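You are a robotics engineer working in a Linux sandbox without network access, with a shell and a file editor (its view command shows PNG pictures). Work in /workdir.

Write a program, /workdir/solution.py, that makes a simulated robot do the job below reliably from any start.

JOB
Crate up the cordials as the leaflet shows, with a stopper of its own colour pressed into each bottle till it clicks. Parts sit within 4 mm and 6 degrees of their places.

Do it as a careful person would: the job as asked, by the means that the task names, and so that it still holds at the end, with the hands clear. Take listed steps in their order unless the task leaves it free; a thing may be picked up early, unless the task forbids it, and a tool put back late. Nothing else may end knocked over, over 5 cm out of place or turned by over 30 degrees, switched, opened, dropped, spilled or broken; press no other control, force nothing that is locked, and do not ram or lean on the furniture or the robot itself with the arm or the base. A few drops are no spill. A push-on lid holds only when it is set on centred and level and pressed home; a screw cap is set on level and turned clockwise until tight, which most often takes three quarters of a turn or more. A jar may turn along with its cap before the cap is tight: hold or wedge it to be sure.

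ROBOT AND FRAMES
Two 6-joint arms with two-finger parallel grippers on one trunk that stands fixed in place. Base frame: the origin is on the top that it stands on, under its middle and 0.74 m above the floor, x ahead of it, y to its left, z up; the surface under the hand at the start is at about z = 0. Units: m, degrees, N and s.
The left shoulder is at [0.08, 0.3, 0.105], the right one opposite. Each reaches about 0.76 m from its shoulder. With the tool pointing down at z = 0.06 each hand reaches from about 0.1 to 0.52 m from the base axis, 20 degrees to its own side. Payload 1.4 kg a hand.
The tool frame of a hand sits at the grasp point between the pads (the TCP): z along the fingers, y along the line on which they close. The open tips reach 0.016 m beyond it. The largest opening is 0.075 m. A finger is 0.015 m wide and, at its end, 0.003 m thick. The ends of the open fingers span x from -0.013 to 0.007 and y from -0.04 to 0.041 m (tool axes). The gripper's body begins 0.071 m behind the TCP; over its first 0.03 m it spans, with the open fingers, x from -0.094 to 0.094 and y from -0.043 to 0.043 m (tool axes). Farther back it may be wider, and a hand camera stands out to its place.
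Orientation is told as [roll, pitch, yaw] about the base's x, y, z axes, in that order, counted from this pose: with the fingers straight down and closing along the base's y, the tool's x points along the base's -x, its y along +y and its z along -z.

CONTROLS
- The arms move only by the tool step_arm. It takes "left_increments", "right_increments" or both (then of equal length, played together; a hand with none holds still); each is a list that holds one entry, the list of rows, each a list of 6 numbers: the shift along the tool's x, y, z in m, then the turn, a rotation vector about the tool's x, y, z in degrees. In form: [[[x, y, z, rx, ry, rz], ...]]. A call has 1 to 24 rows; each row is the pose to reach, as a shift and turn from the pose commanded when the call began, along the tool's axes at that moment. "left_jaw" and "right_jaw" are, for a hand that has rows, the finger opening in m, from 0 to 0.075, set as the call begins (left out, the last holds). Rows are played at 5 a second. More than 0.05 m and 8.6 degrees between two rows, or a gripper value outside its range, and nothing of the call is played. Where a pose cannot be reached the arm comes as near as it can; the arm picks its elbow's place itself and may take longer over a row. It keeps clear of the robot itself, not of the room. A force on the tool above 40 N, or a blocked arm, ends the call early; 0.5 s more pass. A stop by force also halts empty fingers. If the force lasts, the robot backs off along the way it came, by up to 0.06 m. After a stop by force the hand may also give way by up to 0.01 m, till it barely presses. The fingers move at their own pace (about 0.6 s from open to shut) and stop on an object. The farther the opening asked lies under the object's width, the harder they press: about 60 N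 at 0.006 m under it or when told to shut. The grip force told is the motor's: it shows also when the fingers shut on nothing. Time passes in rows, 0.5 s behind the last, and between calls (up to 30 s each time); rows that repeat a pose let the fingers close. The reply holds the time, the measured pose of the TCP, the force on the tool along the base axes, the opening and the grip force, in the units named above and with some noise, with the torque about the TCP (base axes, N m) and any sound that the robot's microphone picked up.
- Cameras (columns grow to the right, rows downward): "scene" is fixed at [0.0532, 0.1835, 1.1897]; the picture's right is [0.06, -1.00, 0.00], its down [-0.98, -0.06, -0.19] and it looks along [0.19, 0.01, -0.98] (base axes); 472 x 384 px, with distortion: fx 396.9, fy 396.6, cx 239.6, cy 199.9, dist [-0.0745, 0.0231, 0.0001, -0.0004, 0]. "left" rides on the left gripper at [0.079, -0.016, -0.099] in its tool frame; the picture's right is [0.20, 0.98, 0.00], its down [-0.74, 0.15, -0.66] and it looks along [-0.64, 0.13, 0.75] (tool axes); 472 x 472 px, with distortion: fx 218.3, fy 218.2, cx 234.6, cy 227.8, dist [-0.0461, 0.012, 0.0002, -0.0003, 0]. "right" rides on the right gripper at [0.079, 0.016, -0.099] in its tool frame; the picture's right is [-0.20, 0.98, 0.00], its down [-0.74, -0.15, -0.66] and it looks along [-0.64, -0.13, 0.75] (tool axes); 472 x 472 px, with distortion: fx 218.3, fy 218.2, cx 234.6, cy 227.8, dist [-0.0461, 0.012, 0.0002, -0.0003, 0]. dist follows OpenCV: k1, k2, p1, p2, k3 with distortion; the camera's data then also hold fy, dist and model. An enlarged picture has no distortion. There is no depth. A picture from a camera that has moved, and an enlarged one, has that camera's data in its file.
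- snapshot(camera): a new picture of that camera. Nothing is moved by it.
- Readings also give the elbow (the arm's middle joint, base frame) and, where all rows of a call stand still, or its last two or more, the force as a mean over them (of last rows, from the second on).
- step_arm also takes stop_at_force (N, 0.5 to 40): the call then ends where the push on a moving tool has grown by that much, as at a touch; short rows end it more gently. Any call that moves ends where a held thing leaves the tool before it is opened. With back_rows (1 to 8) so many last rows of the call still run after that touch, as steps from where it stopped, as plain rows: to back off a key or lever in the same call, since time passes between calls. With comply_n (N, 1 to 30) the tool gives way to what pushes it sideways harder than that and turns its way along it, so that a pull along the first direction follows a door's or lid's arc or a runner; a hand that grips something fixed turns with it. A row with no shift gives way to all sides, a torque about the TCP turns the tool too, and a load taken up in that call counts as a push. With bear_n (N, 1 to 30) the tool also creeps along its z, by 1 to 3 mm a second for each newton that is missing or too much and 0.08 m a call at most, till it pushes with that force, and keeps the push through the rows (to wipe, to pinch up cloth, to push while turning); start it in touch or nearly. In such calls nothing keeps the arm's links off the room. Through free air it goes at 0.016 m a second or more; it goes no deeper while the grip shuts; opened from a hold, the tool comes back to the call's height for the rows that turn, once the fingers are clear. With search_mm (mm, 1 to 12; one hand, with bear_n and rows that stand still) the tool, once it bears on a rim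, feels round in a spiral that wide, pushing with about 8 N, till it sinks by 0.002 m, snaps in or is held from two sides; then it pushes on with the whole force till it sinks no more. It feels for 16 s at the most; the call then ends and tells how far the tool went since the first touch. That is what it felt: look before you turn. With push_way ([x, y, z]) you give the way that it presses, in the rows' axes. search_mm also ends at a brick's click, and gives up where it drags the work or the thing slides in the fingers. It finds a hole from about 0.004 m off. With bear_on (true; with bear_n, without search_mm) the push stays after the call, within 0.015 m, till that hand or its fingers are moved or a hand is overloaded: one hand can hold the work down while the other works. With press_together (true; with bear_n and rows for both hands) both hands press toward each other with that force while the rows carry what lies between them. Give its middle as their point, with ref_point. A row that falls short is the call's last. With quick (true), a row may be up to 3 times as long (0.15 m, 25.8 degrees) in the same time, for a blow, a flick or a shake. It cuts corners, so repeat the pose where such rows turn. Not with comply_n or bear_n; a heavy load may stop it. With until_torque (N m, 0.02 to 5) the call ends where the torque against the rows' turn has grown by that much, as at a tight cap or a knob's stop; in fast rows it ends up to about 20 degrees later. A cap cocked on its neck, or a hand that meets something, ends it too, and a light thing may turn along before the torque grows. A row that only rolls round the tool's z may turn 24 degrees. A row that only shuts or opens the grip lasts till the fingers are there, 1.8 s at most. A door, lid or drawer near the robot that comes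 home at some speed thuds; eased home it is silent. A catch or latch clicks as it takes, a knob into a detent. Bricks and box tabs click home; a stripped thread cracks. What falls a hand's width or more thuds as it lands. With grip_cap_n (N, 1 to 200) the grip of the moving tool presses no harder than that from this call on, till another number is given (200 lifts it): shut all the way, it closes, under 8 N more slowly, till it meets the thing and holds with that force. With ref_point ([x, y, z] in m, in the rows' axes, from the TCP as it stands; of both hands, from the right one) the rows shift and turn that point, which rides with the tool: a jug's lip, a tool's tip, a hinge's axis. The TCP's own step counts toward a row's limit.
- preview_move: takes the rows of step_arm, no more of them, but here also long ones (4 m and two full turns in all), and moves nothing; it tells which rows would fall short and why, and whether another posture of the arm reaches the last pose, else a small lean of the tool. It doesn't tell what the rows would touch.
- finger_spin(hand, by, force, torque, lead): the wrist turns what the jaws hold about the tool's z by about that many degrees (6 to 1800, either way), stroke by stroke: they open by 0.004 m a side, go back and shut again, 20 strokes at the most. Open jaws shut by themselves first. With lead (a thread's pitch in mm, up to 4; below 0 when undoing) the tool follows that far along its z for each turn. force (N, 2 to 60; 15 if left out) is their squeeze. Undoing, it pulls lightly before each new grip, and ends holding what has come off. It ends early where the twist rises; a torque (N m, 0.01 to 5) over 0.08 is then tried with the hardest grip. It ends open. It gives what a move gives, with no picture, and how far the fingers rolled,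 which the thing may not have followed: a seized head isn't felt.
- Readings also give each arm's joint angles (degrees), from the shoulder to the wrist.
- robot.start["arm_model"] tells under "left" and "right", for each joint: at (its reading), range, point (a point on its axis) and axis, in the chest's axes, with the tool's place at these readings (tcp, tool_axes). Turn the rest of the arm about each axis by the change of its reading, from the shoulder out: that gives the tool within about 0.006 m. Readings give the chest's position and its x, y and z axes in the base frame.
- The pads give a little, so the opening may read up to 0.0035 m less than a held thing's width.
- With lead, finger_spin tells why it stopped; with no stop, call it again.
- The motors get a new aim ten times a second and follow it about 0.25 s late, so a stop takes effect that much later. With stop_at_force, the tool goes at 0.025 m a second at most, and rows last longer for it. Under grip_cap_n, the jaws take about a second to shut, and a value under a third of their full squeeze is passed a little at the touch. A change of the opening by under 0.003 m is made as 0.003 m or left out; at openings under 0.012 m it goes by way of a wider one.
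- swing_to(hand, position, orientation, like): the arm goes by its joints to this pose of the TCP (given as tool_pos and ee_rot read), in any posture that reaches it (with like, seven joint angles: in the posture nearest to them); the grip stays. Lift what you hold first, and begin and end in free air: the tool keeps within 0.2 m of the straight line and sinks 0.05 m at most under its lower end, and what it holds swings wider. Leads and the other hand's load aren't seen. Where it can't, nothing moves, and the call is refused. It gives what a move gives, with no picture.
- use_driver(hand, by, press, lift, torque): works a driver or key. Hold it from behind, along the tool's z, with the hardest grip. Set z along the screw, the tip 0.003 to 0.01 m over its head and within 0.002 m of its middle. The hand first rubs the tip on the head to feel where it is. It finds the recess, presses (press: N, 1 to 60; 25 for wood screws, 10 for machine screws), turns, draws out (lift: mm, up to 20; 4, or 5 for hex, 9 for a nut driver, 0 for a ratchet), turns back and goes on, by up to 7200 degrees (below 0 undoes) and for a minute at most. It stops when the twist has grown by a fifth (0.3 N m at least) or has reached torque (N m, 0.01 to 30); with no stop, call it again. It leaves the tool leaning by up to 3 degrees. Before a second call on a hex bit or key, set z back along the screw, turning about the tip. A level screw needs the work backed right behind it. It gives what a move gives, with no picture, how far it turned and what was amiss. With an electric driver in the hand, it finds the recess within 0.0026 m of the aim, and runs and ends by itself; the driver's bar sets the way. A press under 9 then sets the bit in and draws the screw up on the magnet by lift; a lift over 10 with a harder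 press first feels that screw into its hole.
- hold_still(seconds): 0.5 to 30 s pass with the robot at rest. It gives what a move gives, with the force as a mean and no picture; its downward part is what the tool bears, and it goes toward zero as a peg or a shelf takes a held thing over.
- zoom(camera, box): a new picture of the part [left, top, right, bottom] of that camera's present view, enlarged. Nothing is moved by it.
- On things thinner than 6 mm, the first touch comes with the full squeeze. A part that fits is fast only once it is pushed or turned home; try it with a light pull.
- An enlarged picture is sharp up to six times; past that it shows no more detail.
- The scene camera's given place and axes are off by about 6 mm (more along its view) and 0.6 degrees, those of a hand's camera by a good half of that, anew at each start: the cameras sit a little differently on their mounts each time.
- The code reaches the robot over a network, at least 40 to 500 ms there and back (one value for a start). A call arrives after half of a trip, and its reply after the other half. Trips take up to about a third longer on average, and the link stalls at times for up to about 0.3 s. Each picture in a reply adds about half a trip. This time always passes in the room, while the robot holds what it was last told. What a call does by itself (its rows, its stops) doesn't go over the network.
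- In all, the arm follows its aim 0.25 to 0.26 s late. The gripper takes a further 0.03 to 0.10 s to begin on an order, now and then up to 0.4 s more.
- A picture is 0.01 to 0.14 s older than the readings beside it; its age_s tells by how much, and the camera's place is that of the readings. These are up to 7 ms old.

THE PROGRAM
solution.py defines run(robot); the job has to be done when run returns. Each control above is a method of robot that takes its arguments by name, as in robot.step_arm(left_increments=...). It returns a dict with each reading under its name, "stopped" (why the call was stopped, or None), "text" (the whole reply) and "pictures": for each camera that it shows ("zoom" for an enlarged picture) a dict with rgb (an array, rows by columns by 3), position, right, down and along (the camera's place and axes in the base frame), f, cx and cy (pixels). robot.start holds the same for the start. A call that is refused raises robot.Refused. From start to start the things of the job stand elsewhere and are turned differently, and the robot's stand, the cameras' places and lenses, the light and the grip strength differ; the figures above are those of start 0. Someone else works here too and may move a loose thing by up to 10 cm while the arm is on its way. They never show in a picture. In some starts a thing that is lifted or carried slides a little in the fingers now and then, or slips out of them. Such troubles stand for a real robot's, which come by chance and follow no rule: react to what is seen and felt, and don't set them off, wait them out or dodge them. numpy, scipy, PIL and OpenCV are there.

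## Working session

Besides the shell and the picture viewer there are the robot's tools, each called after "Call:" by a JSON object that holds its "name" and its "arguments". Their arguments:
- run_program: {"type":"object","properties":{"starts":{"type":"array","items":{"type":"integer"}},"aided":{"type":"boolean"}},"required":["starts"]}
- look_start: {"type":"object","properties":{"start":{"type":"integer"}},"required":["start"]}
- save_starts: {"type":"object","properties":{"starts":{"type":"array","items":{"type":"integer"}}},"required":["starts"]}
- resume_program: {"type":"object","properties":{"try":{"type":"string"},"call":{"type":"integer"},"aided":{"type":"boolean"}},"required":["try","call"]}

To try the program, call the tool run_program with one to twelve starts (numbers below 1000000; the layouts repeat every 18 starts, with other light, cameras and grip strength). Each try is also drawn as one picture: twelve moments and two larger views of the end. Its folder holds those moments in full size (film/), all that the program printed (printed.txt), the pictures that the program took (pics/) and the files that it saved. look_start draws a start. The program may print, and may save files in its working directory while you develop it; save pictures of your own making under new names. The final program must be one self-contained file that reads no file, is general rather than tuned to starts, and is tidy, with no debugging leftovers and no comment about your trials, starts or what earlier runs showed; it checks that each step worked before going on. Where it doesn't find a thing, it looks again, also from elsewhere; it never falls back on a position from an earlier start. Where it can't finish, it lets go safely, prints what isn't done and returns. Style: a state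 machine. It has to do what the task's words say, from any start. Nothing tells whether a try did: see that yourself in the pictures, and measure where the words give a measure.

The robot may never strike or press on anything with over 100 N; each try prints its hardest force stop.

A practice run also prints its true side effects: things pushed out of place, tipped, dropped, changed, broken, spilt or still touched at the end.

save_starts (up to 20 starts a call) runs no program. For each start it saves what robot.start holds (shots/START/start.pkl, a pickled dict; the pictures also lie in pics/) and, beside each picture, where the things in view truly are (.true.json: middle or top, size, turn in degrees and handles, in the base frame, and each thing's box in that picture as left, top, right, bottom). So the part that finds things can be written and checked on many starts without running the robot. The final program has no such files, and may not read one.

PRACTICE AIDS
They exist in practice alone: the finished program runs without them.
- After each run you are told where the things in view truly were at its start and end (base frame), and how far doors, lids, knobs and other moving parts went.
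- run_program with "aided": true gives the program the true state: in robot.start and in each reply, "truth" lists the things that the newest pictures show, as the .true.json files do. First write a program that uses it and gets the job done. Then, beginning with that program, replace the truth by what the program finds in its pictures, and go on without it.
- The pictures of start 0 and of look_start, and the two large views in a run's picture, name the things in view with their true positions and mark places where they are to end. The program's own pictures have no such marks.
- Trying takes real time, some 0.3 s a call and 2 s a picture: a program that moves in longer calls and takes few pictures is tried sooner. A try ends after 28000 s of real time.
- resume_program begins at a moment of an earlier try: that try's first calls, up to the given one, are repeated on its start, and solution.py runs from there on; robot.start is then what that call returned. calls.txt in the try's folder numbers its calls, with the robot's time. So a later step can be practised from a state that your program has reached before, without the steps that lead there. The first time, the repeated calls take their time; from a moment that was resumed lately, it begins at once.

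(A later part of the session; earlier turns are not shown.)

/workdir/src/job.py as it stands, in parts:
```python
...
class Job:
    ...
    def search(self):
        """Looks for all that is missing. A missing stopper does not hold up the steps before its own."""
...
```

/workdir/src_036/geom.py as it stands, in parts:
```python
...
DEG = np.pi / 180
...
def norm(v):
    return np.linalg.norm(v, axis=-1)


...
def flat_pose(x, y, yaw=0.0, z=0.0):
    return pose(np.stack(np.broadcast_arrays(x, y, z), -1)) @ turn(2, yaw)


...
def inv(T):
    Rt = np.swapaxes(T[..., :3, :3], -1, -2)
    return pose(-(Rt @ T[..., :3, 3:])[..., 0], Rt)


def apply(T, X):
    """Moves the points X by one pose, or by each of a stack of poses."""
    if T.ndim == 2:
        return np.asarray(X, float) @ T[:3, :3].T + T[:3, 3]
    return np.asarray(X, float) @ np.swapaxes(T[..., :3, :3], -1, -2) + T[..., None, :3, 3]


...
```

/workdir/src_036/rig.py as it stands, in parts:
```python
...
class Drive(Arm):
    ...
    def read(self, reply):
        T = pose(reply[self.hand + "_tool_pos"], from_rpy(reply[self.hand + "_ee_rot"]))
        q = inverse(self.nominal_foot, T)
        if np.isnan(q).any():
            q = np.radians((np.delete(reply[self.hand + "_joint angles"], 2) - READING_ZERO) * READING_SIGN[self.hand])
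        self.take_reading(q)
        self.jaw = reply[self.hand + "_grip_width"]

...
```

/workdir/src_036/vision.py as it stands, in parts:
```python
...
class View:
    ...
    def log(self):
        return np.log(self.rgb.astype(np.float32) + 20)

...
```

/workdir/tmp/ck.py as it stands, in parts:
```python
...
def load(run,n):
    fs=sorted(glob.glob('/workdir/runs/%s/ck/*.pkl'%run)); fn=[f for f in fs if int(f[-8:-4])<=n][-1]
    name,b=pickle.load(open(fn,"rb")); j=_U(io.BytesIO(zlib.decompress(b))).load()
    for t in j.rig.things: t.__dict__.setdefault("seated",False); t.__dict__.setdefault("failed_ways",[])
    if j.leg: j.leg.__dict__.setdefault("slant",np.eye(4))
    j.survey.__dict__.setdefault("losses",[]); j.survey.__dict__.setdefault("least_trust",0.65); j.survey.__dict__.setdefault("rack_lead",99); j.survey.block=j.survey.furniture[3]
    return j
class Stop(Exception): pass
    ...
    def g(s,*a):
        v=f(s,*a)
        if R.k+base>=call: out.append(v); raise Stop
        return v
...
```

View /workdir/runs/038_start220/film.png

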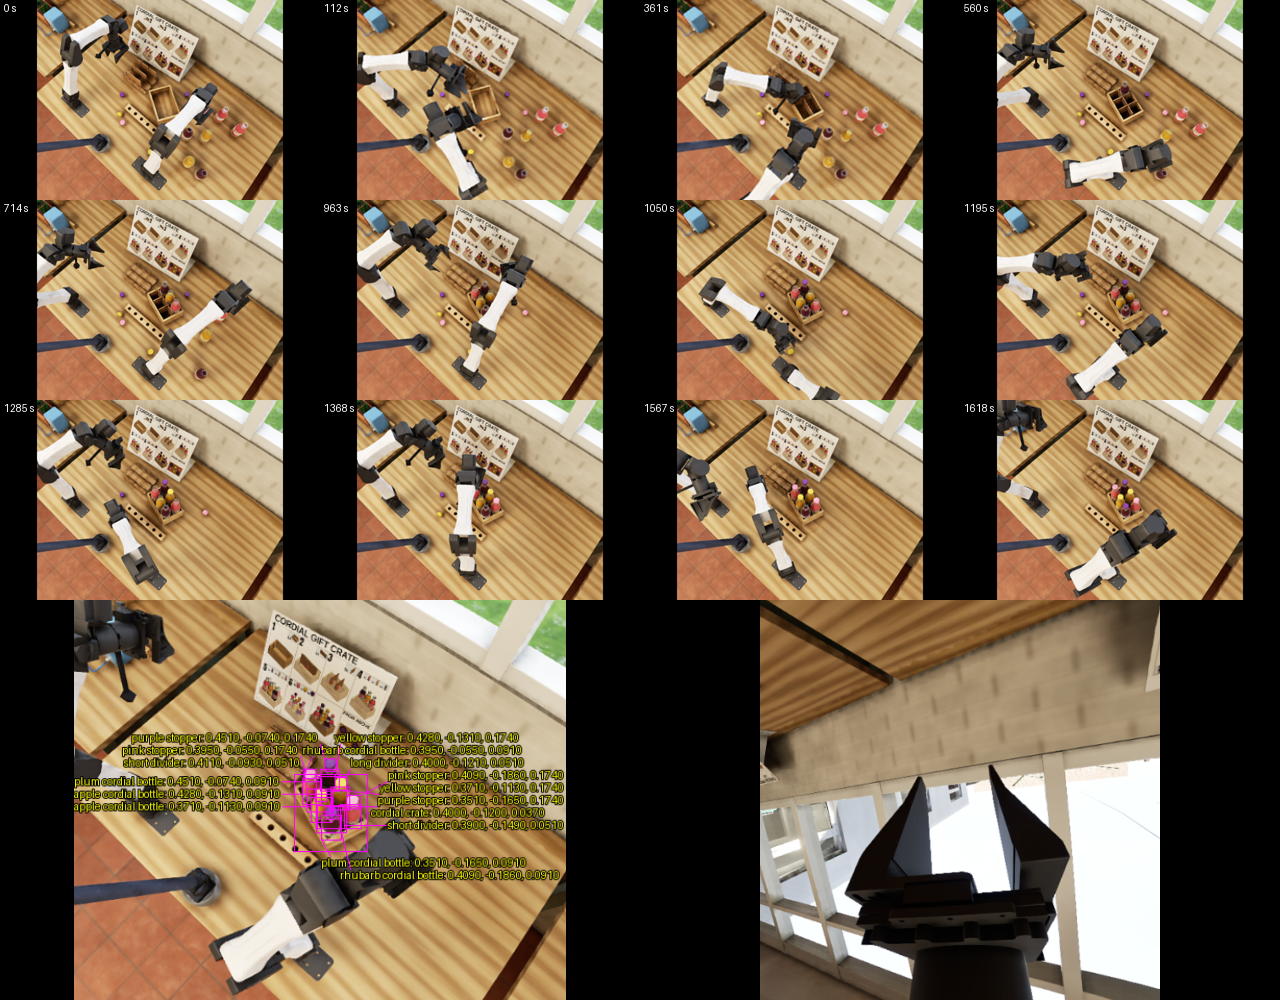

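```bash
cd /workdir && ./lg 038_start220 440 466 | cut -c1-190 | grep -v "fit scene 0\|fit right 0\|fit left 0"; echo; ./lg 037_start208 432 452 | cut -c1-190| grep -v "fit scene 0\|fit right 0\|fit left 0"
```

```text
 440 glide r miss [0.8 1.1 1.2] h 93.2 push 0.0 F [ 3. 1. -0.] jaw 26.4 tilt 0.3
 441 glide r miss [-1.6 0.4 -1.1] h 90.9 push 0.0 F [ 0. 1. -1.] jaw 26.4 tilt 0.3
 442 glide r miss [-0.1 -0.4 -0.5] h 91.5 push 0.0 F [-3. -2. -8.] jaw 26.4 tilt 0.2
 445 fit right bottle n115 s0.64 err[ 4.4 -3.5 -0.8] tilt 0.6/1 | crate n33 s0.75 err[ 4.1 -2.2 -0.2] tilt 0.1/0 miss [-1.6 -0.3 91. ]
 445 fit left bottle n52 s0.52 err[ 4.1 -3.3 -0.5] tilt 0.4/1 | crate n107 s0.55 err[ 3.7 -2. -0.2] tilt 0.1/0 miss [-1.1 -0.1 91.2]
 445 fit scene bottle n15 s0.39 err[ 4.1 -3.1 -0.5] tilt 0.4/1 | crate n87 s0.68 err[ 3.7 -1.8 -0.2] tilt 0.1/0 miss [-1.1 -0.1 91.3]
 446 glide r miss [0.9 1.7 0.4] h 92.4 push 0.0 F [ 0. -0. -5.] jaw 26.4 tilt 0.3
 447 glide r miss [0.3 1.9 0.2] h 92.2 push 0.0 F [-1. 1. -3.] jaw 26.4 tilt 0.3
 448 glide r miss [-0.3 0.2 0.2] h 92.2 push 0.0 F [ 2. 2. -1.] jaw 26.4 tilt 0.1
 448 LOWER
 449 glide r miss [ 0.1 -0.7 0.1] h 87.3 push 0.0 F [ 2. 3. -0.] jaw 26.4 tilt 0.2
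 450 glide r miss [-0.4 -0.9 -0.6] h 81.6 push 0.0 F [ 2. 1. -1.] jaw 26.4 tilt 0.2
 451 glide r miss [-0.9 -0.9 -0.2] h 77.0 push 0.0 F [ 3. 2. -1.] jaw 26.4 tilt 0.2
 452 glide r miss [ 0.6 -0.4 -0.2] h 68.8 push 0.0 F [ 3. 1. -0.] jaw 26.4 tilt 0.2
 453 glide r miss [-0.1 -0.3 -0.2] h 63.8 push 0.0 F [ 3. 1. -1.] jaw 26.4 tilt 0.2
 454 glide r miss [ 0.2 -1.2 -0.9] h 58.1 push 0.0 F [ 4. 2. -0.] jaw 26.4 tilt 0.2
 455 glide r miss [-0.4 -0.1 -0.2] h 34.8 push 0.0 F [ 4. 2. -2.] jaw 26.4 tilt 0.2
 456 glide r miss [-0.3 0.4 -0.1] h 10.9 push 0.0 F [ 3. 2. -2.] jaw 26.4 tilt 0.3
 457 glide r miss [-0.4 -0.2 -1. ] h 2.0 push 0.0 F [ 1. 0. -2.] jaw 26.4 tilt 0.1
 458 glide r miss [-0.3 -0.7 2.2] h 0.2 push 0.0 F [0. 1. 4.] jaw 26.4 tilt 0.2
 459 glide r miss [0.4 0.3 7.2] h 0.2 push 0.0 F [1. 1. 6.] jaw 26.4 tilt 0.7
 460 glide r miss [ 0.8 -1. 3.7] h 1.9 push 5.0 F [-1. -0. 1.] jaw 26.4 tilt 0.6
 460 RELEASE
 461 glide r miss [ 0.1 -0.2 -0.4] h 1.5 push 3.7 F [-2. -1. -3.] jaw 26.4 tilt 0.1
 463 glide r miss [-1.2 -1. -1.8] push 0.0 F [-2. -2. -3.] jaw 56.4 tilt 0.2
 463 VERIFY
 465 fit right bottle n90 s0.61 err[ 3.8 -0.9 -1.7] tilt 1.1/0
 465 fit left bottle n36 s0.45 err[ 3.8 -0.9 -1.3] tilt 1.1/0
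 465 CHOOSE
 465 APPROACH plum bottle [ 230.3 -508.4 82.6] right lean 36 [ 0. 0. 153.] price 0.9 to [ 355. -166.6 7.8]

 432 glide l miss [ 0.7 -0.8 0.9] h 92.9 push 0.0 F [ 2. -2. -1.] jaw 26.6 tilt 0.2
 433 glide l miss [-2.6 2.7 -3.1] h 88.9 push 0.0 F [ 1. -1. -4.] jaw 26.6 tilt 0.7
 434 glide l miss [ 0.7 -0.5 1.7] h 93.7 push 0.0 F [-1. 1. -8.] jaw 26.4 tilt 0.3
 435 glide l miss [-1.6 0. -0. ] h 92.0 push 0.0 F [ 0. -0. -3.] jaw 26.4 tilt 0.2
 436 glide l miss [ 0.1 -0.4 -1.3] h 90.7 push 0.0 F [-1. 0. -3.] jaw 26.4 tilt 0.2
 436 LOWER
 437 glide l miss [2. 0.2 0.9] h 86.6 push 0.0 F [ 2. -1. -0.] jaw 26.4 tilt 0.4
 438 glide l miss [ 0.1 -1.4 0.2] h 80.9 push 0.0 F [ 2. -3. -2.] jaw 26.4 tilt 0.2
 439 glide l miss [ 0.9 -2.5 0.9] h 69.9 push 0.0 F [ 2. -3. -2.] jaw 26.4 tilt 0.3
 440 glide l miss [ 0.5 -1.5 1.1] h 65.1 push 0.0 F [ 2. -1. -3.] jaw 26.4 tilt 0.3
 441 glide l miss [ 1. -1.5 2.4] h 61.4 push 0.0 F [-1. -2. -1.] jaw 26.4 tilt 0.3
 442 glide l miss [ 1. -0.8 1.7] h 36.7 push 0.0 F [ 1. -2. -2.] jaw 26.4 tilt 0.3
 443 glide l miss [ 2. -1.1 1.6] h 12.6 push 0.0 F [-0. 0. -2.] jaw 26.4 tilt 0.4
 444 glide l miss [ 0.3 -2.1 1.3] h 4.3 push 0.0 F [ 0. -0. -1.] jaw 26.4 tilt 0.3
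 445 glide l miss [-0. -2.7 1.3] h -0.7 push 0.0 F [-0. -0. -1.] jaw 26.4 tilt 0.4
 446 glide l miss [ 3.1 -5.6 6.2] h -0.8 push 0.0 F [ 0. -1. 0.] jaw 26.2 tilt 1.2
 447 glide l miss [ 1.4 -5.1 2.3] h -0.6 push 5.0 F [-1. 0. -1.] jaw 26.2 tilt 0.7
 447 RELEASE
 448 glide l miss [ 0.5 -0.4 0.1] h -0.5 push 3.7 F [-2. 2. -2.] jaw 26.2 tilt 0.1
 450 glide l miss [-0.1 0.5 -1.7] push 0.0 F [-1. -1. -3.] jaw 56.3 tilt 0.2
 450 VERIFY
 452 fit left bottle n67 s0.60 err[ 2.1 2.5 -0.6] tilt 1.3/0
 452 fit right bottle n34 s0.53 err[ 2. 2.2 -0.4] tilt 1.3/0
 452 CHOOSE
 452 APPROACH rhubarb bottle [ 582.7 -190. 82.6] right lean 44 [ 0. 0. 153.] price 2.2 to [324.9 64.3 7.7]
```

```bash
cd /workdir && cat > tmp/t98.py <<'EOF'
import sys,re; sys.path.insert(0,'/workdir/tmp')
from ck import *
np.set_printoptions(precision=2,suppress=True,linewidth=190)
vec=lambda s:np.array(s.split(),float)
rows=[]
for d in sorted(glob.glob('runs/0*_start*')):
    if int(d[5:8]) not in eval(sys.argv[1]): continue
    try: log=pickle.load(open(d+'/rec.pkl','rb'))
    except Exception: continue
    cur=None; state=None
    for l in open(d+'/log.txt'):
        w=l.split()
        if not(w and w[0].isdigit()): continue
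        n=int(w[0])
        if w[2]=='APPROACH': cur=dict(run=d[5:],n=n,fl=w[3],g=[],hand=re.search(r'\] (left|right) lean',l).group(1),lean=float(re.search(r'lean (\S+)',l).group(1)),to=vec(re.search(r'to \[([^\]]*)\]',l).group(1))) if w[4]=='bottle' else None
        if w[2] in 'APPROACH ALIGN LOWER RELEASE VERIFY RECOVER CHOOSE'.split(): 
            if cur and state=='VERIFY' and 'v' in cur and 'a' in cur and len(cur['g'])>3 and cur['to'][2]>5: rows.append(cur)
            state=w[2]
        if not cur: continue
        if w[2]=='fit' and 'bottle' in l:
            errs=[vec(e) for e in re.findall(r'err\[([^\]]*)\]',l)]
            if state=='ALIGN' and len(errs)==2: cur['a']=errs[0]-errs[1]; cur['ce']=errs[1]; cur['tilt']=re.search(r'tilt (\S+)',l).group(1)
            if state=='VERIFY' and errs:
                r=log[n][2]; tr=r['truth']['things'] if isinstance(r['truth'],dict) else r['truth']
                c=[x for x in tr if 'crate' in x['name']]
                if not c: continue
                c=c[0]; T=flat_pose(*c['centre'][:2],c['yaw']*DEG); b=min((x for x in tr if 'bottle' in x['name']),key=lambda x:norm(np.array(x['centre'][:2])-cur['to'][:2]/1e3))
                p=apply(inv(T),np.array(b['centre'])); k=(int(np.round(p[0]/.059)),int(np.sign(p[1])))
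                cur['k']=k; cur['v']=(T[:2,:2]@(p[:2]-[k[0]*.059,k[1]*.0295]))*1e3; cur['ve']=errs[0]; cur['R']=T[:2,:2]
        if w[2]=='glide' and state=='LOWER': cur['g'].append(vec(re.search(r'miss \[([^\]]*)\]',l).group(1)))
pickle.dump(rows,open('tmp/t98.pkl','wb'))
V=np.array([r['v'] for r in rows]); A=np.array([-r['a'][:2] for r in rows]); G=[np.array([r['g'][-k][:2] for r in rows]) for k in (1,2,3,4)]
print(len(rows),'rms offset',np.sqrt((V**2).mean(0)),'align err',np.sqrt((A**2).mean(0)),'glides',[np.sqrt((g**2).mean(0)) for g in G])
X=np.stack([A.ravel()]+[g.ravel() for g in G],1); c,*_=np.linalg.lstsq(X,V.ravel(),rcond=None); print('coef',c,'resid',(V.ravel()-X@c).std(),'of',V.std())
VE=np.array([(r['ve']-r['ce'])[:2] for r in rows]); print('verify err',np.sqrt((VE**2).mean(0)),'slope on offset',(VE*V).sum()/(V*V).sum())
for r,ve in sorted(zip(rows,VE),key=lambda r:-norm(r[0]['v']))[:14]: print(r['run'],r['n'],r['fl'][:4],r['k'],r['hand'],r['lean'],'off',r['v'],'align',-r['a'][:2],r['tilt'],'g',r['g'][-4][:2],r['g'][-3][:2],r['g'][-2][:2],'seen',r['v']+ve)
EOF
./py tmp/t98.py "range(25,39)"
```

```text
Traceback (most recent call last):
  File "/workdir/tmp/t98.py", line 24, in <module>
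    r=log[n][2]; tr=r['truth']['things'] if isinstance(r['truth'],dict) else r['truth']
      ~~~^^^
IndexError: list index out of range
```

```bash
cd /workdir && sed -i "s/    cur=None; state=None/    cur=None; state=None\n    if 'PREPARE' not in open(d+'\/log.txt').read(): continue/" tmp/t98.py && ./py tmp/t98.py "range(25,39)"
```

```text
323 rms offset [1.25 1.44] align err [0.82 0.74] glides [array([2.88, 2.16]), array([3.08, 2.18]), array([1.16, 0.86]), array([0.81, 0.68])]
coef [ 0.4   0.56 -0.4   0.44  0.18] resid 1.0174258015991196 of 1.333418870589234
verify err [0.99 0.86] slope on offset -0.2071872096572531
025_start91 376 rhub (1, 1) right 52.0 off [2.37 4.07] align [-0.4 -0.2] 0.2/0 g [2.5 1.2] [2.4 2.3] [5.6 3.7] seen [2.67 3.57]
032_start100 309 appl (0, 1) left 60.0 off [ 0.26 -4.64] align [-0.1 -0.8] 0.6/1 g [ 0.3 -2.2] [ 1.  -2.5] [ 3.  -4.2] seen [ 0.46 -4.24]
037_start208 395 appl (0, -1) left 60.0 off [-0.26 -4.36] align [ 0.9 -0.9] 0.2/0 g [ 0.3 -2.1] [-0.  -2.7] [ 3.1 -5.6] seen [ 0.04 -2.26]
038_start217 392 rhub (1, 1) right 52.0 off [1.37 4.07] align [-0.9  0.5] 0.3/0 g [0.5 1. ] [-0.1  1.4] [3.3 3.8] seen [1.67 3.17]
029_start104 467 rhub (-1, -1) left 44.0 off [ 0.42 -3.99] align [-1.6 -0.9] 0.4/1 g [-0.  -0.4] [ 0.1 -0.6] [ 1.3 -1.4] seen [ 2.92 -3.29]
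038_start215 451 appl (0, -1) right 36.0 off [3.75 0.56] align [ 0.1 -0. ] 0.3/1 g [1.5 0.4] [1.7 0.4] [2.1 0.5] seen [ 3.35 -0.34]
037_start206 426 appl (0, -1) right 80.0 off [3.61 1.14] align [ 0.7 -0.6] 0.6/1 g [0.8 0.8] [1.5 1. ] [4.  2.4] seen [2.41 1.14]
032_start137 265 appl (0, 1) right 44.0 off [-3.62  0.21] align [-0.1 -0.3] 0.6/1 g [-0.5 -1. ] [-1.1 -0.5] [-0.8 -0.1] seen [-3.22  0.91]
038_start220 421 appl (0, -1) right 36.0 off [-0.46 -3.57] align [-0.4  1.3] 0.4/1 g [-0.4 -0.2] [-0.3 -0.7] [0.4 0.3] seen [-0.36 -2.67]
029_start107 342 plum (-1, 1) right 36.0 off [ 3.41 -1.01] align [-1.6 -0.6] 0.2/1 g [ 2.2 -0.7] [ 2.2 -0. ] [4.9 0.4] seen [6.11 2.99]
032_start137 308 rhub (1, 1) right 36.0 off [-3.2   1.46] align [-0.4 -0.4] 0.1/0 g [-0.1  0.2] [-0.1  0.1] [-0.2  0.3] seen [-2.8   2.26]
029_start96 288 plum (-1, 1) left 44.0 off [-2.47 -2.51] align [-0.6 -0.9] 0.4/0 g [ 0.  -1.2] [-0.4 -1.6] [ 0.3 -1.3] seen [ 0.33 -2.31]
038_start221 391 rhub (-1, -1) left 36.0 off [-3.46 -0.37] align [ 0.1 -0.6] 0.2/0 g [-1.6 -0.7] [-2.5 -0.4] [-2.6 -0.8] seen [-4.46  0.73]
029_start100 532 plum (-1, 1) left 60.0 off [ 1.53 -3.12] align [ 3.5 -0.5] 0.3/0 g [-0.6 -1.9] [-0.1 -1. ] [ 3.8 -3.6] seen [-1.07 -2.12]
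```

```bash
cd /workdir && cat > tmp/t99.py <<'EOF'
import sys,re; sys.path.insert(0,'/workdir/tmp')
from ck import *
np.set_printoptions(precision=2,suppress=True,linewidth=190)
S=[];DV=[]
for d in sorted(glob.glob('runs/0*_start*')):
    if int(d[5:8]) not in eval(sys.argv[1]): continue
    try: log=pickle.load(open(d+'/rec.pkl','rb')); txt=open(d+'/log.txt').read()
    except Exception: continue
    if 'is packed' not in open(d+'/printed.txt').read() or 'PREPARE' not in txt: continue
    L=[l.split() for l in txt.splitlines()]
    n0=min(int(w[0]) for w in L if w and w[0].isdigit() and w[2]=='PRESS')
    ser={}
    for n,e in enumerate(log):
        r=e[2]
        if not(isinstance(r,dict) and r.get('pictures') and 'truth' in r): continue
        tr=r['truth']['things'] if isinstance(r['truth'],dict) else r['truth']
        c=[x for x in tr if 'crate' in x['name']]
        if not c: continue
        c=c[0]; M=inv(flat_pose(*c['centre'][:2],c['yaw']*DEG)); dv=[]
        for x in tr:
            p=apply(M,np.array(x['centre']))
            if 'bottle' in x['name'] and abs(p[0])<.08 and abs(p[1])<.05 and p[2]<.094:
                k=(int(np.round(p[0]/.059)),int(np.sign(p[1]))); ser.setdefault(k,[]).append((n,(p[:2]-[k[0]*.059,k[1]*.0295])*1e3))
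            if x['name']=='short divider': dv.append(((p[:2]-[np.sign(p[0])*.0295,0])*1e3,(x['yaw']-c['yaw'])%180-90))
    DV+=dv
    for k,s in ser.items():
        b=[e for n,e in s if n<n0]
        if b: S.append((d[5:],k,b[-1],s[-1][1]))
B=np.array([s[2] for s in S]); E=np.array([s[3] for s in S])
print(len(S),'before',np.percentile(norm(B),[50,90,97,99,100]),'end',np.percentile(norm(E),[50,90,97,99,100]),'change',np.percentile(norm(E-B),[50,75,90,97,99,100]))
print('n>3.5',(norm(B)>3.5).sum(),(norm(E)>3.5).sum(),'n>4',(norm(B)>4).sum(),(norm(E)>4).sum(),'runs',len({s[0] for s in S}))
for s in sorted(S,key=lambda s:-norm(s[3]))[:10]: print(*s)
print('changes'); 
for s in sorted(S,key=lambda s:-norm(s[3]-s[2]))[:6]: print(*s)
print('short yaw',np.bincount(np.abs([x[1] for x in DV]).round().astype(int)),'shift',np.abs([x[0] for x in DV]).max(0))
EOF
./py tmp/t99.py "range(25,39)"
```

```text
306 before [1.57 2.75 3.4  3.79 4.37] end [1.55 2.64 3.35 3.85 5.15] change [1.   1.   1.41 1.91 2.24 2.83]
n>3.5 7 6 n>4 3 3 runs 51
029_start100 (-1, 1) [3.39 0.79] [ 5.11 -0.64]
029_start104 (-1, -1) [3.98 0.56] [3.98 0.56]
037_start201 (0, -1) [-1.95 -0.59] [-3.95 -0.66]
038_start220 (0, -1) [3.5  0.85] [ 3.86 -0.08]
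038_start215 (0, -1) [2.66 2.71] [3.26 1.91]
032_start137 (0, 1) [ 3.4  -1.26] [ 3.4  -1.26]
038_start221 (-1, -1) [3.44 0.55] [3.44 0.55]
038_start207 (0, -1) [2.63 2.17] [2.63 2.17]
037_start208 (0, -1) [ 4.19 -1.23] [ 3.22 -1.01]
038_start217 (1, 1) [-3.54 -2.43] [-2.94 -1.63]
changes
029_start96 (1, 1) [-0.47  0.48] [ 1.5  -1.55]
025_start87 (-1, 1) [-0.19  2.04] [-1.45  0.2 ]
029_start100 (-1, 1) [3.39 0.79] [ 5.11 -0.64]
025_start93 (1, 1) [-1.98 -0.49] [-0.91 -2.46]
032_start98 (-1, 1) [0.4  1.72] [-1.42  0.42]
037_start213 (0, -1) [1.05 1.08] [ 0.78 -0.9 ]
short yaw [47 35 12  6  1  1] shift [1.84 1.52]
```

```bash
cd /workdir && cat > tmp/t100.py <<'EOF'
import sys,re; sys.path.insert(0,'/workdir/tmp')
from ck import *
np.set_printoptions(precision=1,suppress=True,linewidth=190)
F=[]
for d in sorted(glob.glob('runs/0*_start*')):
    if int(d[5:8]) not in eval(sys.argv[1]): continue
    try: log=pickle.load(open(d+'/rec.pkl','rb')); txt=open(d+'/log.txt').read()
    except Exception: continue
    if 'is packed' not in open(d+'/printed.txt').read() or 'PREPARE' not in txt: continue
    L=[l.split() for l in txt.splitlines()]
    st=[(int(w[0]),w[2],' '.join(w[3:5])) for w in L if w and w[0].isdigit() and w[2] in 'APPROACH ALIGN LOWER PRESS RELEASE VERIFY REACH INSPECT'.split()]
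    ser={}
    for n,e in enumerate(log):
        r=e[2]
        if not(isinstance(r,dict) and r.get('pictures') and 'truth' in r): continue
        tr=r['truth']['things'] if isinstance(r['truth'],dict) else r['truth']
        c=[x for x in tr if 'crate' in x['name']]
        if not c: continue
        c=c[0]; M=inv(flat_pose(*c['centre'][:2],c['yaw']*DEG))
        for x in tr:
            p=apply(M,np.array(x['centre']))
            if x['name']=='short divider' and norm(p[:2])<.04 and p[2]<.053: ser.setdefault(int(np.sign(p[0])),[]).append((n,(x['yaw']-c['yaw'])%180-90))
    for k,s in ser.items():
        F.append((s[0][1],s[-1][1]))
        if max(abs(y) for n,y in s)>=3:
            out=[]; last=None
            for n,y in s:
                if last is None or abs(y-last)>1.2: out.append('%d %s %s %d'%(n,[x for x in st if x[0]<=n and x[1]=='APPROACH'][-1][2],[x for x in st if x[0]<=n][-1][1],y)); last=y
            print(d[5:],k,' | '.join(out),'end',s[-1][1])
F=np.abs(F).round().astype(int); print('first',np.bincount(F[:,0]),'last',np.bincount(F[:,1]))
EOF
./py tmp/t100.py "range(25,39)"; sed -n '/^class Divider/,/^class /p' src/shapes.py | head -30
```

```text
025_start85 -1 186 short divider VERIFY 0 | 440 rhubarb bottle VERIFY 3 | 489 apple bottle VERIFY 1 end 1.0
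025_start91 -1 220 short divider VERIFY 0 | 553 rhubarb bottle VERIFY 3 | 771 apple stopper VERIFY 1 end 2.0
025_start91 1 275 short divider VERIFY 0 | 374 apple bottle VERIFY -4 | 437 rhubarb bottle VERIFY 6 | 658 plum bottle VERIFY 2 end 2.0
025_start94 -1 194 short divider VERIFY 0 | 342 apple bottle VERIFY 3 | 535 apple bottle VERIFY 1 end 2.0
029_start100 -1 434 short divider VERIFY 0 | 581 plum bottle VERIFY -3 | 881 plum stopper APPROACH -5 end -5.0
029_start107 -1 248 short divider VERIFY 0 | 385 plum bottle VERIFY -2 | 968 rhubarb stopper VERIFY 0 end 0.0
032_start109 -1 205 short divider VERIFY 0 | 356 apple bottle VERIFY 2 end 3.0
032_start109 1 259 short divider VERIFY 0 | 503 apple bottle VERIFY 3 end 2.0
032_start116 -1 209 short divider VERIFY 0 | 449 apple bottle VERIFY -3 end -3.0
037_start200 1 157 short divider VERIFY 0 | 422 rhubarb bottle VERIFY 8 | 481 apple bottle VERIFY 1 end 1.0
037_start206 1 163 short divider VERIFY 0 | 475 apple bottle VERIFY 3 end 3.0
037_start212 1 165 short divider VERIFY -1 | 308 plum bottle APPROACH -4 end -4.0
038_start214 -1 191 short divider VERIFY 0 | 495 apple bottle VERIFY -3 end -3.0
038_start217 1 292 short divider VERIFY 0 | 391 apple bottle VERIFY -2 | 435 rhubarb bottle VERIFY 3 end 3.0
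038_start218 1 168 short divider VERIFY 0 | 432 rhubarb bottle VERIFY 9 | 477 apple bottle LOWER 7 | 498 apple bottle VERIFY 3 end 3.0
038_start220 1 243 short divider VERIFY 0 | 464 apple bottle VERIFY 4 | 656 rhubarb stopper APPROACH 2 end 2.0
first [85 17] last [47 35 12  6  1  1]
class Divider(Shape):
    height, half_thickness, half_slot, slot_end, mass = 0.086, 0.002, 0.0026, 0.0415, 0.04

    def __init__(self, length, slots, slots_up):
        self.half, self.radius = length / 2, np.hypot(length, self.height) / 2
        h, H, s, end = self.half, self.height, self.half_slot, self.slot_end
        self.solids = [box((-h, h), (-self.half_thickness, self.half_thickness), (0, H))]
        slotted = [(h, H)]
        for x in sorted(slots, reverse=True):
            slotted += [(x + s + 0.003, H), (x + s, H - 0.004), (x + s, end),
                        (x - s, end), (x - s, H - 0.004), (x - s - 0.003, H)]
        outline = np.array(slotted + [(-h, H), (-h, 0), (h, 0)])
        self.outline = outline if slots_up else (outline * [1, -1] + [0, H])[::-1]
        self.balls = np.array([(x, 0, z, 0.002) for x in steps(0.002 - h, h - 0.002, 0.014)
                               for z in steps(0.002, H - 0.002, 0.017)])

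    def marks(self, step):
        return frame_edges(self.half, self.half_thickness, self.height, step, 1)

    def edges(self, eye, step):
        t, found = self.half_thickness, []
        for a, b in zip(self.outline, np.roll(self.outline, -1, 0)):
            if norm(b - a) < 0.01:
                continue
            out = unit([b[1] - a[1], 0, a[0] - b[0]])
            rim_seen = out @ (eye - [a[0], 0, a[1]]) > 0
            for side in (-1, 1):
                face_seen = eye[1] * side > t
                if rim_seen or face_seen:
                    change = LIGHTER if face_seen and rim_seen and out[2] > 0.9 else ANY
```

```bash
cd /workdir && ./lg 037_start200 404 423 | cut -c1-170 | grep -v "fit scene 0\|fit right 0\|fit left 0"; echo; ./lg 038_start218 414 433 | cut -c1-170| grep -v "fit scene 0\|fit right 0\|fit left 0"; ./lg 037_start200 370 423 | grep APPR | cut -c1-150;  ./lg 038_start218 380 433 | grep APPR | cut -c1-150
```

```text
 404 glide r miss [-0.5 0.6 0.6] h 92.6 push 0.0 F [ 2. 1. -3.] jaw 50.7 tilt 0.1
 407 fit right bottle n75 s0.52 err[ 2.2 0.1 -0.6] tilt 0.2/1 | crate n18 s0.84 err[ 0.8 -0.1 -0.5] tilt 0.1/0 miss [-0.2 0.6 91.5]
 407 fit left bottle n37 s0.62 err[ 2.3 0.5 -0.2] tilt 0.5/1 | crate n98 s0.52 err[ 1. 0.3 -0.5] tilt 0.1/0 miss [ 0.5 0.6 91.9]
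 407 fit scene bottle n31 s0.53 err[ 2.3 0.2 -0.2] tilt 0.4/1 miss [ 0.3 0.7 91.9]
 407 LOWER
 408 glide r miss [0.3 1.1 1.9] h 88.9 push 0.0 F [-0. 0. -2.] jaw 50.7 tilt 0.4
 409 glide r miss [-0.4 0.4 -0.3] h 81.6 push 0.0 F [-0. 1. -1.] jaw 50.7 tilt 0.3
 410 glide r miss [-0.3 0.6 0.3] h 69.3 push 0.0 F [-0. -0. -1.] jaw 50.7 tilt 0.4
 411 glide r miss [-0.4 -0.2 -1.4] h 62.6 push 0.0 F [ 0. 0. -1.] jaw 50.7 tilt 0.2
 412 glide r miss [-0.2 0.2 0.6] h 59.6 push 0.0 F [ 0. -0. -1.] jaw 50.7 tilt 0.3
 413 glide r miss [-0.6 -0.2 -0.8] h 34.2 push 0.0 F [ 1. -0. -1.] jaw 50.7 tilt 0.3
 414 glide r miss [0.3 0.6 1.3] h 12.3 push 0.0 F [ 0. -0. -2.] jaw 50.7 tilt 0.2
 415 glide r miss [0. 0.2 1. ] h 4.0 push 0.0 F [ 0. 1. -1.] jaw 50.7 tilt 0.1
 416 glide r miss [1.5 2.3 3.3] h 1.3 push 0.0 F [ 1. 0. -1.] jaw 50.7 tilt 0.6
 417 glide r miss [2.5 2.3 7.8] h 0.8 push 0.0 F [-1. -1. 1.] jaw 50.7 tilt 1.2
 418 glide r miss [2.4 1.1 3. ] h 1.8 push 5.0 F [-0. -1. 1.] jaw 50.7 tilt 0.9
 418 RELEASE
 419 glide r miss [-0.5 0.5 -0.1] h 1.7 push 3.7 F [-2. -2. 0.] jaw 50.7 tilt 0.3
 421 glide r miss [-1. -0. -3.5] push 0.0 F [-0. -0. -3.] jaw 74.8 tilt 0.7
 421 VERIFY
 423 fit right bottle n75 s0.60 err[ 0.9 0.1 -1.2] tilt 0.3/0
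 423 fit left bottle n57 s0.69 err[ 0.9 -0.1 -1.1] tilt 0.1/0
 423 CHOOSE
 423 APPROACH apple bottle [ 452. -276.1 82.6] right lean 36 [ 0. 0. 153.] price 0.9 to [360.5 -77.8 7.5]

 415 fit left bottle n43 s0.39 err[ 1.3 -0.6 -1.2] tilt 0.5/2 | crate n101 s0.61 err[-0.1 -0.6 -0.4] tilt 0.2/0 miss [ 0.9 -0.3 90.9]
 415 fit scene bottle n30 s0.46 err[ 1.5 -0.8 -1.2] tilt 0.4/2 | crate n14 s0.45 err[ 0.1 -0.7 -0.4] tilt 0.2/0 miss [ 0.9 -0.2 90.9]
 416 glide r miss [-0.2 -0.2 -1.5] h 90.5 push 0.0 F [-1. -3. -6.] jaw 48.3 tilt 0.2
 416 LOWER
 417 glide r miss [0.1 0.5 2.3] h 87.8 push 0.0 F [ 1. 0. -2.] jaw 48.3 tilt 0.1
 418 glide r miss [0.1 0.9 2.2] h 82.6 push 0.0 F [ 0. -0. -1.] jaw 48.3 tilt 0.2
 419 glide r miss [0.9 2.1 5.8] h 81.3 push 0.0 F [-1. 2. 1.] jaw 48.3 tilt 0.7
 420 glide r miss [-2.8 -1.8 -2.9] h 71.4 push 1.0 F [-1. 0. -2.] jaw 48.3 tilt 0.7
 421 glide r miss [-1.8 0.5 1. ] h 69.4 push 0.0 F [-1. 1. -2.] jaw 48.3 tilt 0.4
 422 glide r miss [-0.3 0.8 1.5] h 65.0 push 0.0 F [-1. 0. -2.] jaw 48.3 tilt 0.1
 423 glide r miss [-0. 0.8 0.7] h 59.1 push 0.0 F [-1. 2. -1.] jaw 48.3 tilt 0.2
 424 glide r miss [0.2 0.3 2.2] h 36.6 push 0.0 F [-1. 1. -1.] jaw 48.3 tilt 0.3
 425 glide r miss [0.4 1.1 2. ] h 12.4 push 0.0 F [-1. 1. -1.] jaw 48.3 tilt 0.4
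 426 glide r miss [0.7 0.9 4.1] h 7.1 push 0.0 F [-2. -0. -2.] jaw 48.3 tilt 0.8
 427 glide r miss [0.9 1.1 5.1] h 3.1 push 0.0 F [-1. -0. 0.] jaw 48.3 tilt 0.8
 428 glide r miss [-0.5 0.8 0.7] h 1.8 push 5.0 F [-0. -2. -0.] jaw 48.3 tilt 0.4
 428 RELEASE
 429 glide r miss [-0.3 -0.1 -0.2] h 1.6 push 3.7 F [-1. -2. -2.] jaw 48.3 tilt 0.2
 431 glide r miss [-0.7 0.6 -1.5] push 0.0 F [-0. 1. -3.] jaw 75.0 tilt 0.2
 431 VERIFY
 378 APPROACH rhubarb bottle [ 252. -354.7 24.7] right lean 64 [ 0. 0. 85.] price 5.4 to [350.9 -19.6 7.4]
 423 APPROACH apple bottle [ 452. -276.1 82.6] right lean 36 [ 0. 0. 153.] price 0.9 to [360.5 -77.8 7.5]
 387 APPROACH rhubarb bottle [ 242.5 -297.2 25.9] right lean 64 [ 0. 0. 85.] price 5.0 to [350. -20.1 7.4]
```

```bash
cd /workdir && cat src/plan.py; ./lg 038_start218 387 402 | cut -c1-170
```

```text
from look import *

# ---------------------------------------------------------------- choosing how to move a thing

HOVER = 0.035
NO_WAY = 30  # the price that stands for a move that can't be made


class Hold:
    """A way to hold a thing: a point of it, which lies so far down the pads, and the lean of the tool against it."""

    def __init__(self, point, depth, lean, width, gap, price=0.0, heading=0, roll=0):
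        self.point, self.width, self.opening = np.array(point, float), width, min(width + 2 * gap, OPEN)
        self.tool = tool_pose(point, heading * DEG, lean * DEG) @ turn(0, roll * DEG) @ pose((-PAD_MIDDLE, 0, -depth))
        self.price, self.presses = price + (min(abs(lean), 60) / 45) ** 2, abs(lean) < 56


def holds_for(thing):
    """The holds of a thing, and the turns about its own z that leave it the same."""
    shape, leans = thing.shape, (-40, -25, -12, 0, 10, 20, 28, 36, 44, 52, 60)
    if isinstance(shape, Crate):
        walls = [((0, s * 0.061, 0.074), 0.008, 0) for s in (-1, 1)]
        walls += [((s * 0.0915, y, 0.074), 0.01, 90) for s in (-1, 1) for y in (-0.028, 0.028)]
        return [Hold(point, -0.002, lean, width, 0.01, 0, heading + flip)
                for point, width, heading in walls for flip in (0, 180) for lean in leans], np.zeros(1)
    if isinstance(shape, Divider):
        places = (0, -0.058, 0.058) if shape.half > 0.07 else (-0.022, 0.022, -0.034, 0.034)
        return [Hold((x, 0, shape.height - down), 0, lean, 0.004, 0.009, 12 * abs(x))
                for x in places for down in (0.006, 0.02) for lean in leans], np.array([0, np.pi])
    if isinstance(shape, Bottle):
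        holds = [Hold((0, 0, 0.153), 0, lean, 0.028, 0.014, max(lean - 60, 0) / 15) for lean in leans + (70, 80)]
        holds += [Hold((0, 0, 0.085), 0.002, lean, 0.052, 0.012, 1) for lean in (-75, 55, 64, 73, 90, 105, 120)]
    else:
        holds = [Hold((0, 0, 0.0145), FINGER_END - 0.007, 0, 0.029, 0.007, 4, roll=roll) for roll in (-90, 90)]
        for lean in leans + (-55, -70, -90, -110, -122, -135, -155, 70, 80, 90, 102, 115, 128, 140, 155, 180):
            beyond = 0.007 * abs(np.cos(lean * DEG)) + 0.01 * abs(np.sin(lean * DEG))
            height = shape.plug + 0.0005 + beyond if abs(lean) <= 60 else 0.022 if abs(lean) < 120 else 0.026 - beyond
            holds.append(Hold((0, 0, height), FINGER_END - 0.007, lean, 0.03, 0.011))
    return holds, np.arange(36) * np.pi / 18


class Spot:
    """A pose for a thing, counted from what bears it there. On its way down the thing meets guides at the entries."""

    def __init__(self, local, bearer=None, entries=(0.014,), price=0.0):
        self.local, self.bearer, self.entries, self.price = local, bearer, entries, price
        self.rise = entries[0] + 0.006

    @property
    def pose(self):
        return self.bearer.pose @ self.local if self.bearer else self.local

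    @property
    def in_neck(self):
        return self.bearer is not None and self.bearer.kind == "bottle"


def spot_of(thing):
    """The spot where a thing is now."""
    in_crate = thing.bearer is not None and thing.bearer.kind == "crate"
    return Spot(thing.place.value, thing.bearer, (Divider.height if in_crate else 0.015,))


class Leg:
    """One arm takes a thing from one spot to another. At each, the hold is turned about the thing's z."""
    MOST_FAILURES = 3

    def __init__(self, thing, way, source, target, turns, price):
        self.thing, (self.arm, self.hold), self.source, self.target = thing, way, source, target
        self.taking, self.setting, self.price = *turn(2, turns), price
        self.slant, self.planned, self.failures = np.eye(4), source.pose, 0

    @property
    def retreats(self):
        """Whether the leg has failed so often that the thing is only to be set down somewhere."""
        return self.failures >= self.MOST_FAILURES

    @property
    def slide(self):
        """How far the held thing has moved between the pads."""
        return norm(apply(self.hold.tool @ self.thing.place.value, self.hold.point) - self.hold.point)

    @property
    def finishes(self):
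        """A stopper that is held at a steep lean is only set in. It is pressed in a second leg."""
        return not self.target.in_neck or self.hold.presses or self.source.in_neck


def price_of(leg):
    return leg.price if leg else NO_WAY


class Planner:
    """Finds the cheapest chain of legs that brings a thing to its goal, by way of free spots on the table."""
    LEG_PRICE, MOST_TWIST = 3.0, 0.1

    def __init__(self, rig, thing, to_come=()):
        self.rig, self.thing = rig, thing
        self.holds, self.spins = holds_for(thing)
        self.others = [other for other in rig.known() if not other.rides_on(thing)]
        self.spaces = {arm: Space(arm, self.others, rig.fixed_balls(arm), rig.walls()) for arm in rig.arms.values()}
        for space in self.spaces.values():
            space.obstacles += to_come

    @cached_property
    def ways(self):
        return [(arm, hold) for arm in self.spaces for hold in self.holds if self.fits(arm, hold)]

    def fits(self, arm, hold):
        """Whether the palm keeps off the held thing, and the whole hand off what rides on that."""
        balls = moved_balls(self.thing.pose @ hold.tool, hand_balls(arm.hand, hold.opening))
        palm = balls[:len(PALM_BALLS) + len(CAMERA_BALLS)]
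        return all(part.gap(palm if part is self.thing else balls) > 0.003
                   for part in self.rig.known() if part.rides_on(self.thing))

    def own_price(self, arm, hold):
        """A way of holding costs more for each failure with one like it."""
        return hold.price + 1.5 * sum(arm is tried and np.abs(hold.tool - like.tool).max() < 0.22
                                      for tried, like in self.thing.failed_ways)

    def prices(self, arm, hold, spot):
        """The price of having the tool at a spot, for each turn of the hold about the thing."""
        space, tools = self.spaces[arm], spot.pose @ turn(2, self.spins) @ hold.tool
        again = self.LEG_PRICE * (1 + (self.thing.bearer is spot.bearer)) * (spot.in_neck and not hold.presses)
        Q = space.solve(lifted(tools[:, None], np.array([0, 0.3, 1]) * max(spot.rise, HOVER)))
        prices, ok = np.full(len(tools), np.inf), ~np.isnan(Q).any((1, 2))
        if ok.any():
            Q = Q[ok]
            room = space.clearance(Q.reshape(-1, 6), hand_balls(arm.hand, hold.opening)).reshape(-1, 3).min(1)
            strain = np.maximum(1 - space.slack(Q).min(1) / (12 * DEG), 0) ** 2
            awkward = 0.5 * Q[:, 0, 4] ** 2 + 0.1 * Q[:, 0, 5] ** 2
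            prices[ok] = np.where(room > 0.001, 4 * np.maximum(1 - room / 0.014, 0) ** 2 + 4 * strain + awkward, np.inf)
        return prices + again + 12 * self.pivots(hold, spot)

    def pivots(self, hold, spot):
        """Whether the thing's weight would turn it between the pads."""
        shape = self.thing.shape
        lever = spot.pose[:2, :3] @ (hold.point - UP * shape.height * shape.balance)
        return 9.81 * shape.mass * norm(lever) > self.MOST_TWIST

    def table(self, spot):
        """Prices for each way of holding (rows) and each turn (columns)."""
        return np.array([self.prices(*way, spot) for way in self.ways])

    def room(self, T):
        """How near the thing would come to any other at this pose."""
        balls = moved_balls(T, self.thing.shape.balls)
        return min(other.gap(balls) for other in self.others)

    def free_spots(self, count, halts):
        """Spots on the table with room about them. The table reaches at least as far back as the arms' feet."""
        rng, spots, ahead = self.rig.rng, [], self.rig.walls()[:, :3]
        rear = np.min([ahead @ arm.foot.value[:3, 3] for arm in self.spaces], 0) + 0.05
        sides = np.clip([other.middle[1] for other in self.others] + [-0.38, 0.38], -0.5, 0.5)
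        holders = [other for other in self.others if other.kind in ("crate", "rack")]
        for _ in range(40 * count if halts else 0):
            T = flat_pose(rng.uniform(0.14, 0.52), rng.uniform(sides.min(), sides.max()), rng.uniform(-np.pi, np.pi))
            T = T @ halts[len(spots) % len(halts)]
            room = self.room(T) * (ahead @ T[:3, 3] > rear).all()
            if room > 0.025 and all(norm((holder.pose - T)[:2, 3]) >= 0.1 for holder in holders):
                spots.append(Spot(T, price=self.LEG_PRICE + 2 * max(1 - room / 0.07, 0)))
            if len(spots) == count:
                break
        return spots

    def hanging(self):
        """The thing's pose as it hangs in the fingers, with its lowest point on the table."""
        T = pose(R=self.thing.pose[:3, :3])
        return lifted(T, -(moved_balls(T, self.thing.shape.balls) @ [0, 0, 1, -1]).min())

    def first_leg(self, goal):
        """The first leg of the cheapest chain, or None. Its price is that of the whole chain."""
        source, spots, tables = spot_of(self.thing), [goal], [self.table(goal)]
        if np.isinf(tables[0]).all():
            return None
        start, own = self.table(source), np.array([self.own_price(*way) for way in self.ways])
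        halts = self.thing.shape.halts(source.pose[2, 2])
        for batch in range(5):
            least = np.array([table.min(1) for table in tables])
            onward = np.r_[0, np.full(len(spots) - 1, np.inf)]
            for _ in range(3):
                by_way = (least + onward[:, None]).min(0) + own
                onward[1:] = (least + by_way).min(1)[1:] + [spot.price for spot in spots[1:]]
            totals = start.min(1) + own + least + onward[:, None]
            if totals.min() < 5 + 3 * batch or not halts or np.isinf(start).all():
                break
            more = self.free_spots(12, halts)
            spots, tables = spots + more, tables + [self.table(spot) for spot in more]
        if np.isinf(totals.min()):
            return None
        k, way = np.unravel_index(totals.argmin(), totals.shape)
        turns = self.spins[[start[way].argmin(), tables[k][way].argmin()]]
        return Leg(self.thing, self.ways[way], source, spots[k], turns, totals.min())

    def redirect(self, leg, spots):
        """Aims a leg at the cheapest of these spots, for the thing as it truly lies in the fingers.

        Where it must, the thing comes down a little aslant. Returns whether there is a way.
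        """
        hold, tool, angles, prices = copy(leg.hold), inv(self.thing.place.value), (0, 2, -2, 4, -4), []
        slants = [pose(R=rot(tool[:3, 1] * angle * DEG)) for angle in angles]
        for angle, slant in zip(angles, slants):
            hold.tool = slant @ tool
            prices.append([self.prices(leg.arm, hold, spot) + spot.price + 1.5 * abs(angle) for spot in spots])
        if np.isinf(prices).all():
            return False
        i, k, spin = np.unravel_index(np.argmin(prices), np.shape(prices))
        leg.target, leg.setting, leg.slant = spots[k], turn(2, self.spins[spin]), slants[i]
        return True
 387 fit right bottle n119 s0.63 err[1.8 0. 1.8] tilt 91.3/91
 387 fit left bottle n45 s0.67 err[ 1.5 -0.2 1.9] tilt 91.1/91
 387 CHOOSE
 387 APPROACH rhubarb bottle [ 242.5 -297.2 25.9] right lean 64 [ 0. 0. 85.] price 5.0 to [350. -20.1 7.4]
 388 go left [ -8. -39. 29. -51. -23. -36.] miss [-1.9 -2.5 -1.6]
 390 go right [-20. -24. 8. -4. 15. -33.] miss [-0.8 -0.4 -0.2]
 391 fit scene 0.62 0.58 0.63 0.62 0.59 0.49 0.51 0.47 0.46 0.55 0.63 0.69 0.81 0.28 0.22 0.46 0.66
 392 fit right 0.46 0.50 0.37 0.45 0.61
 393 go right [-20. 10. 28. -15. 15. -33.] miss [-0.5 0.7 0.3]
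 393 REACH
 395 fit right bottle n85 s0.61 err[0.6 0.1 1.9] tilt 92.0/91
 395 fit scene bottle n68 s0.76 err[0.7 0.1 1.9] tilt 92.1/91
 396 glide r miss [-1. 0.5 0.7] push 0.0 F [1. 1. 1.] jaw 74.7 tilt 0.3
 397 fit right 0.51
 398 glide r miss [ 1. 0.4 -0.8] push 0.0 F [-2. 1. 1.] jaw 74.7 tilt 0.5
 399 glide r miss [-0.4 0.6 -0.2] push 0.0 F [-0. 0. 0.] jaw 74.7 tilt 0.5
 399 GRASP
 400 LIFT
 401 glide r miss [ 0.6 -0.1 -0.6] h 46.5 push 0.0 F [ 1. -0. -5.] jaw 48.3 tilt 0.3
```

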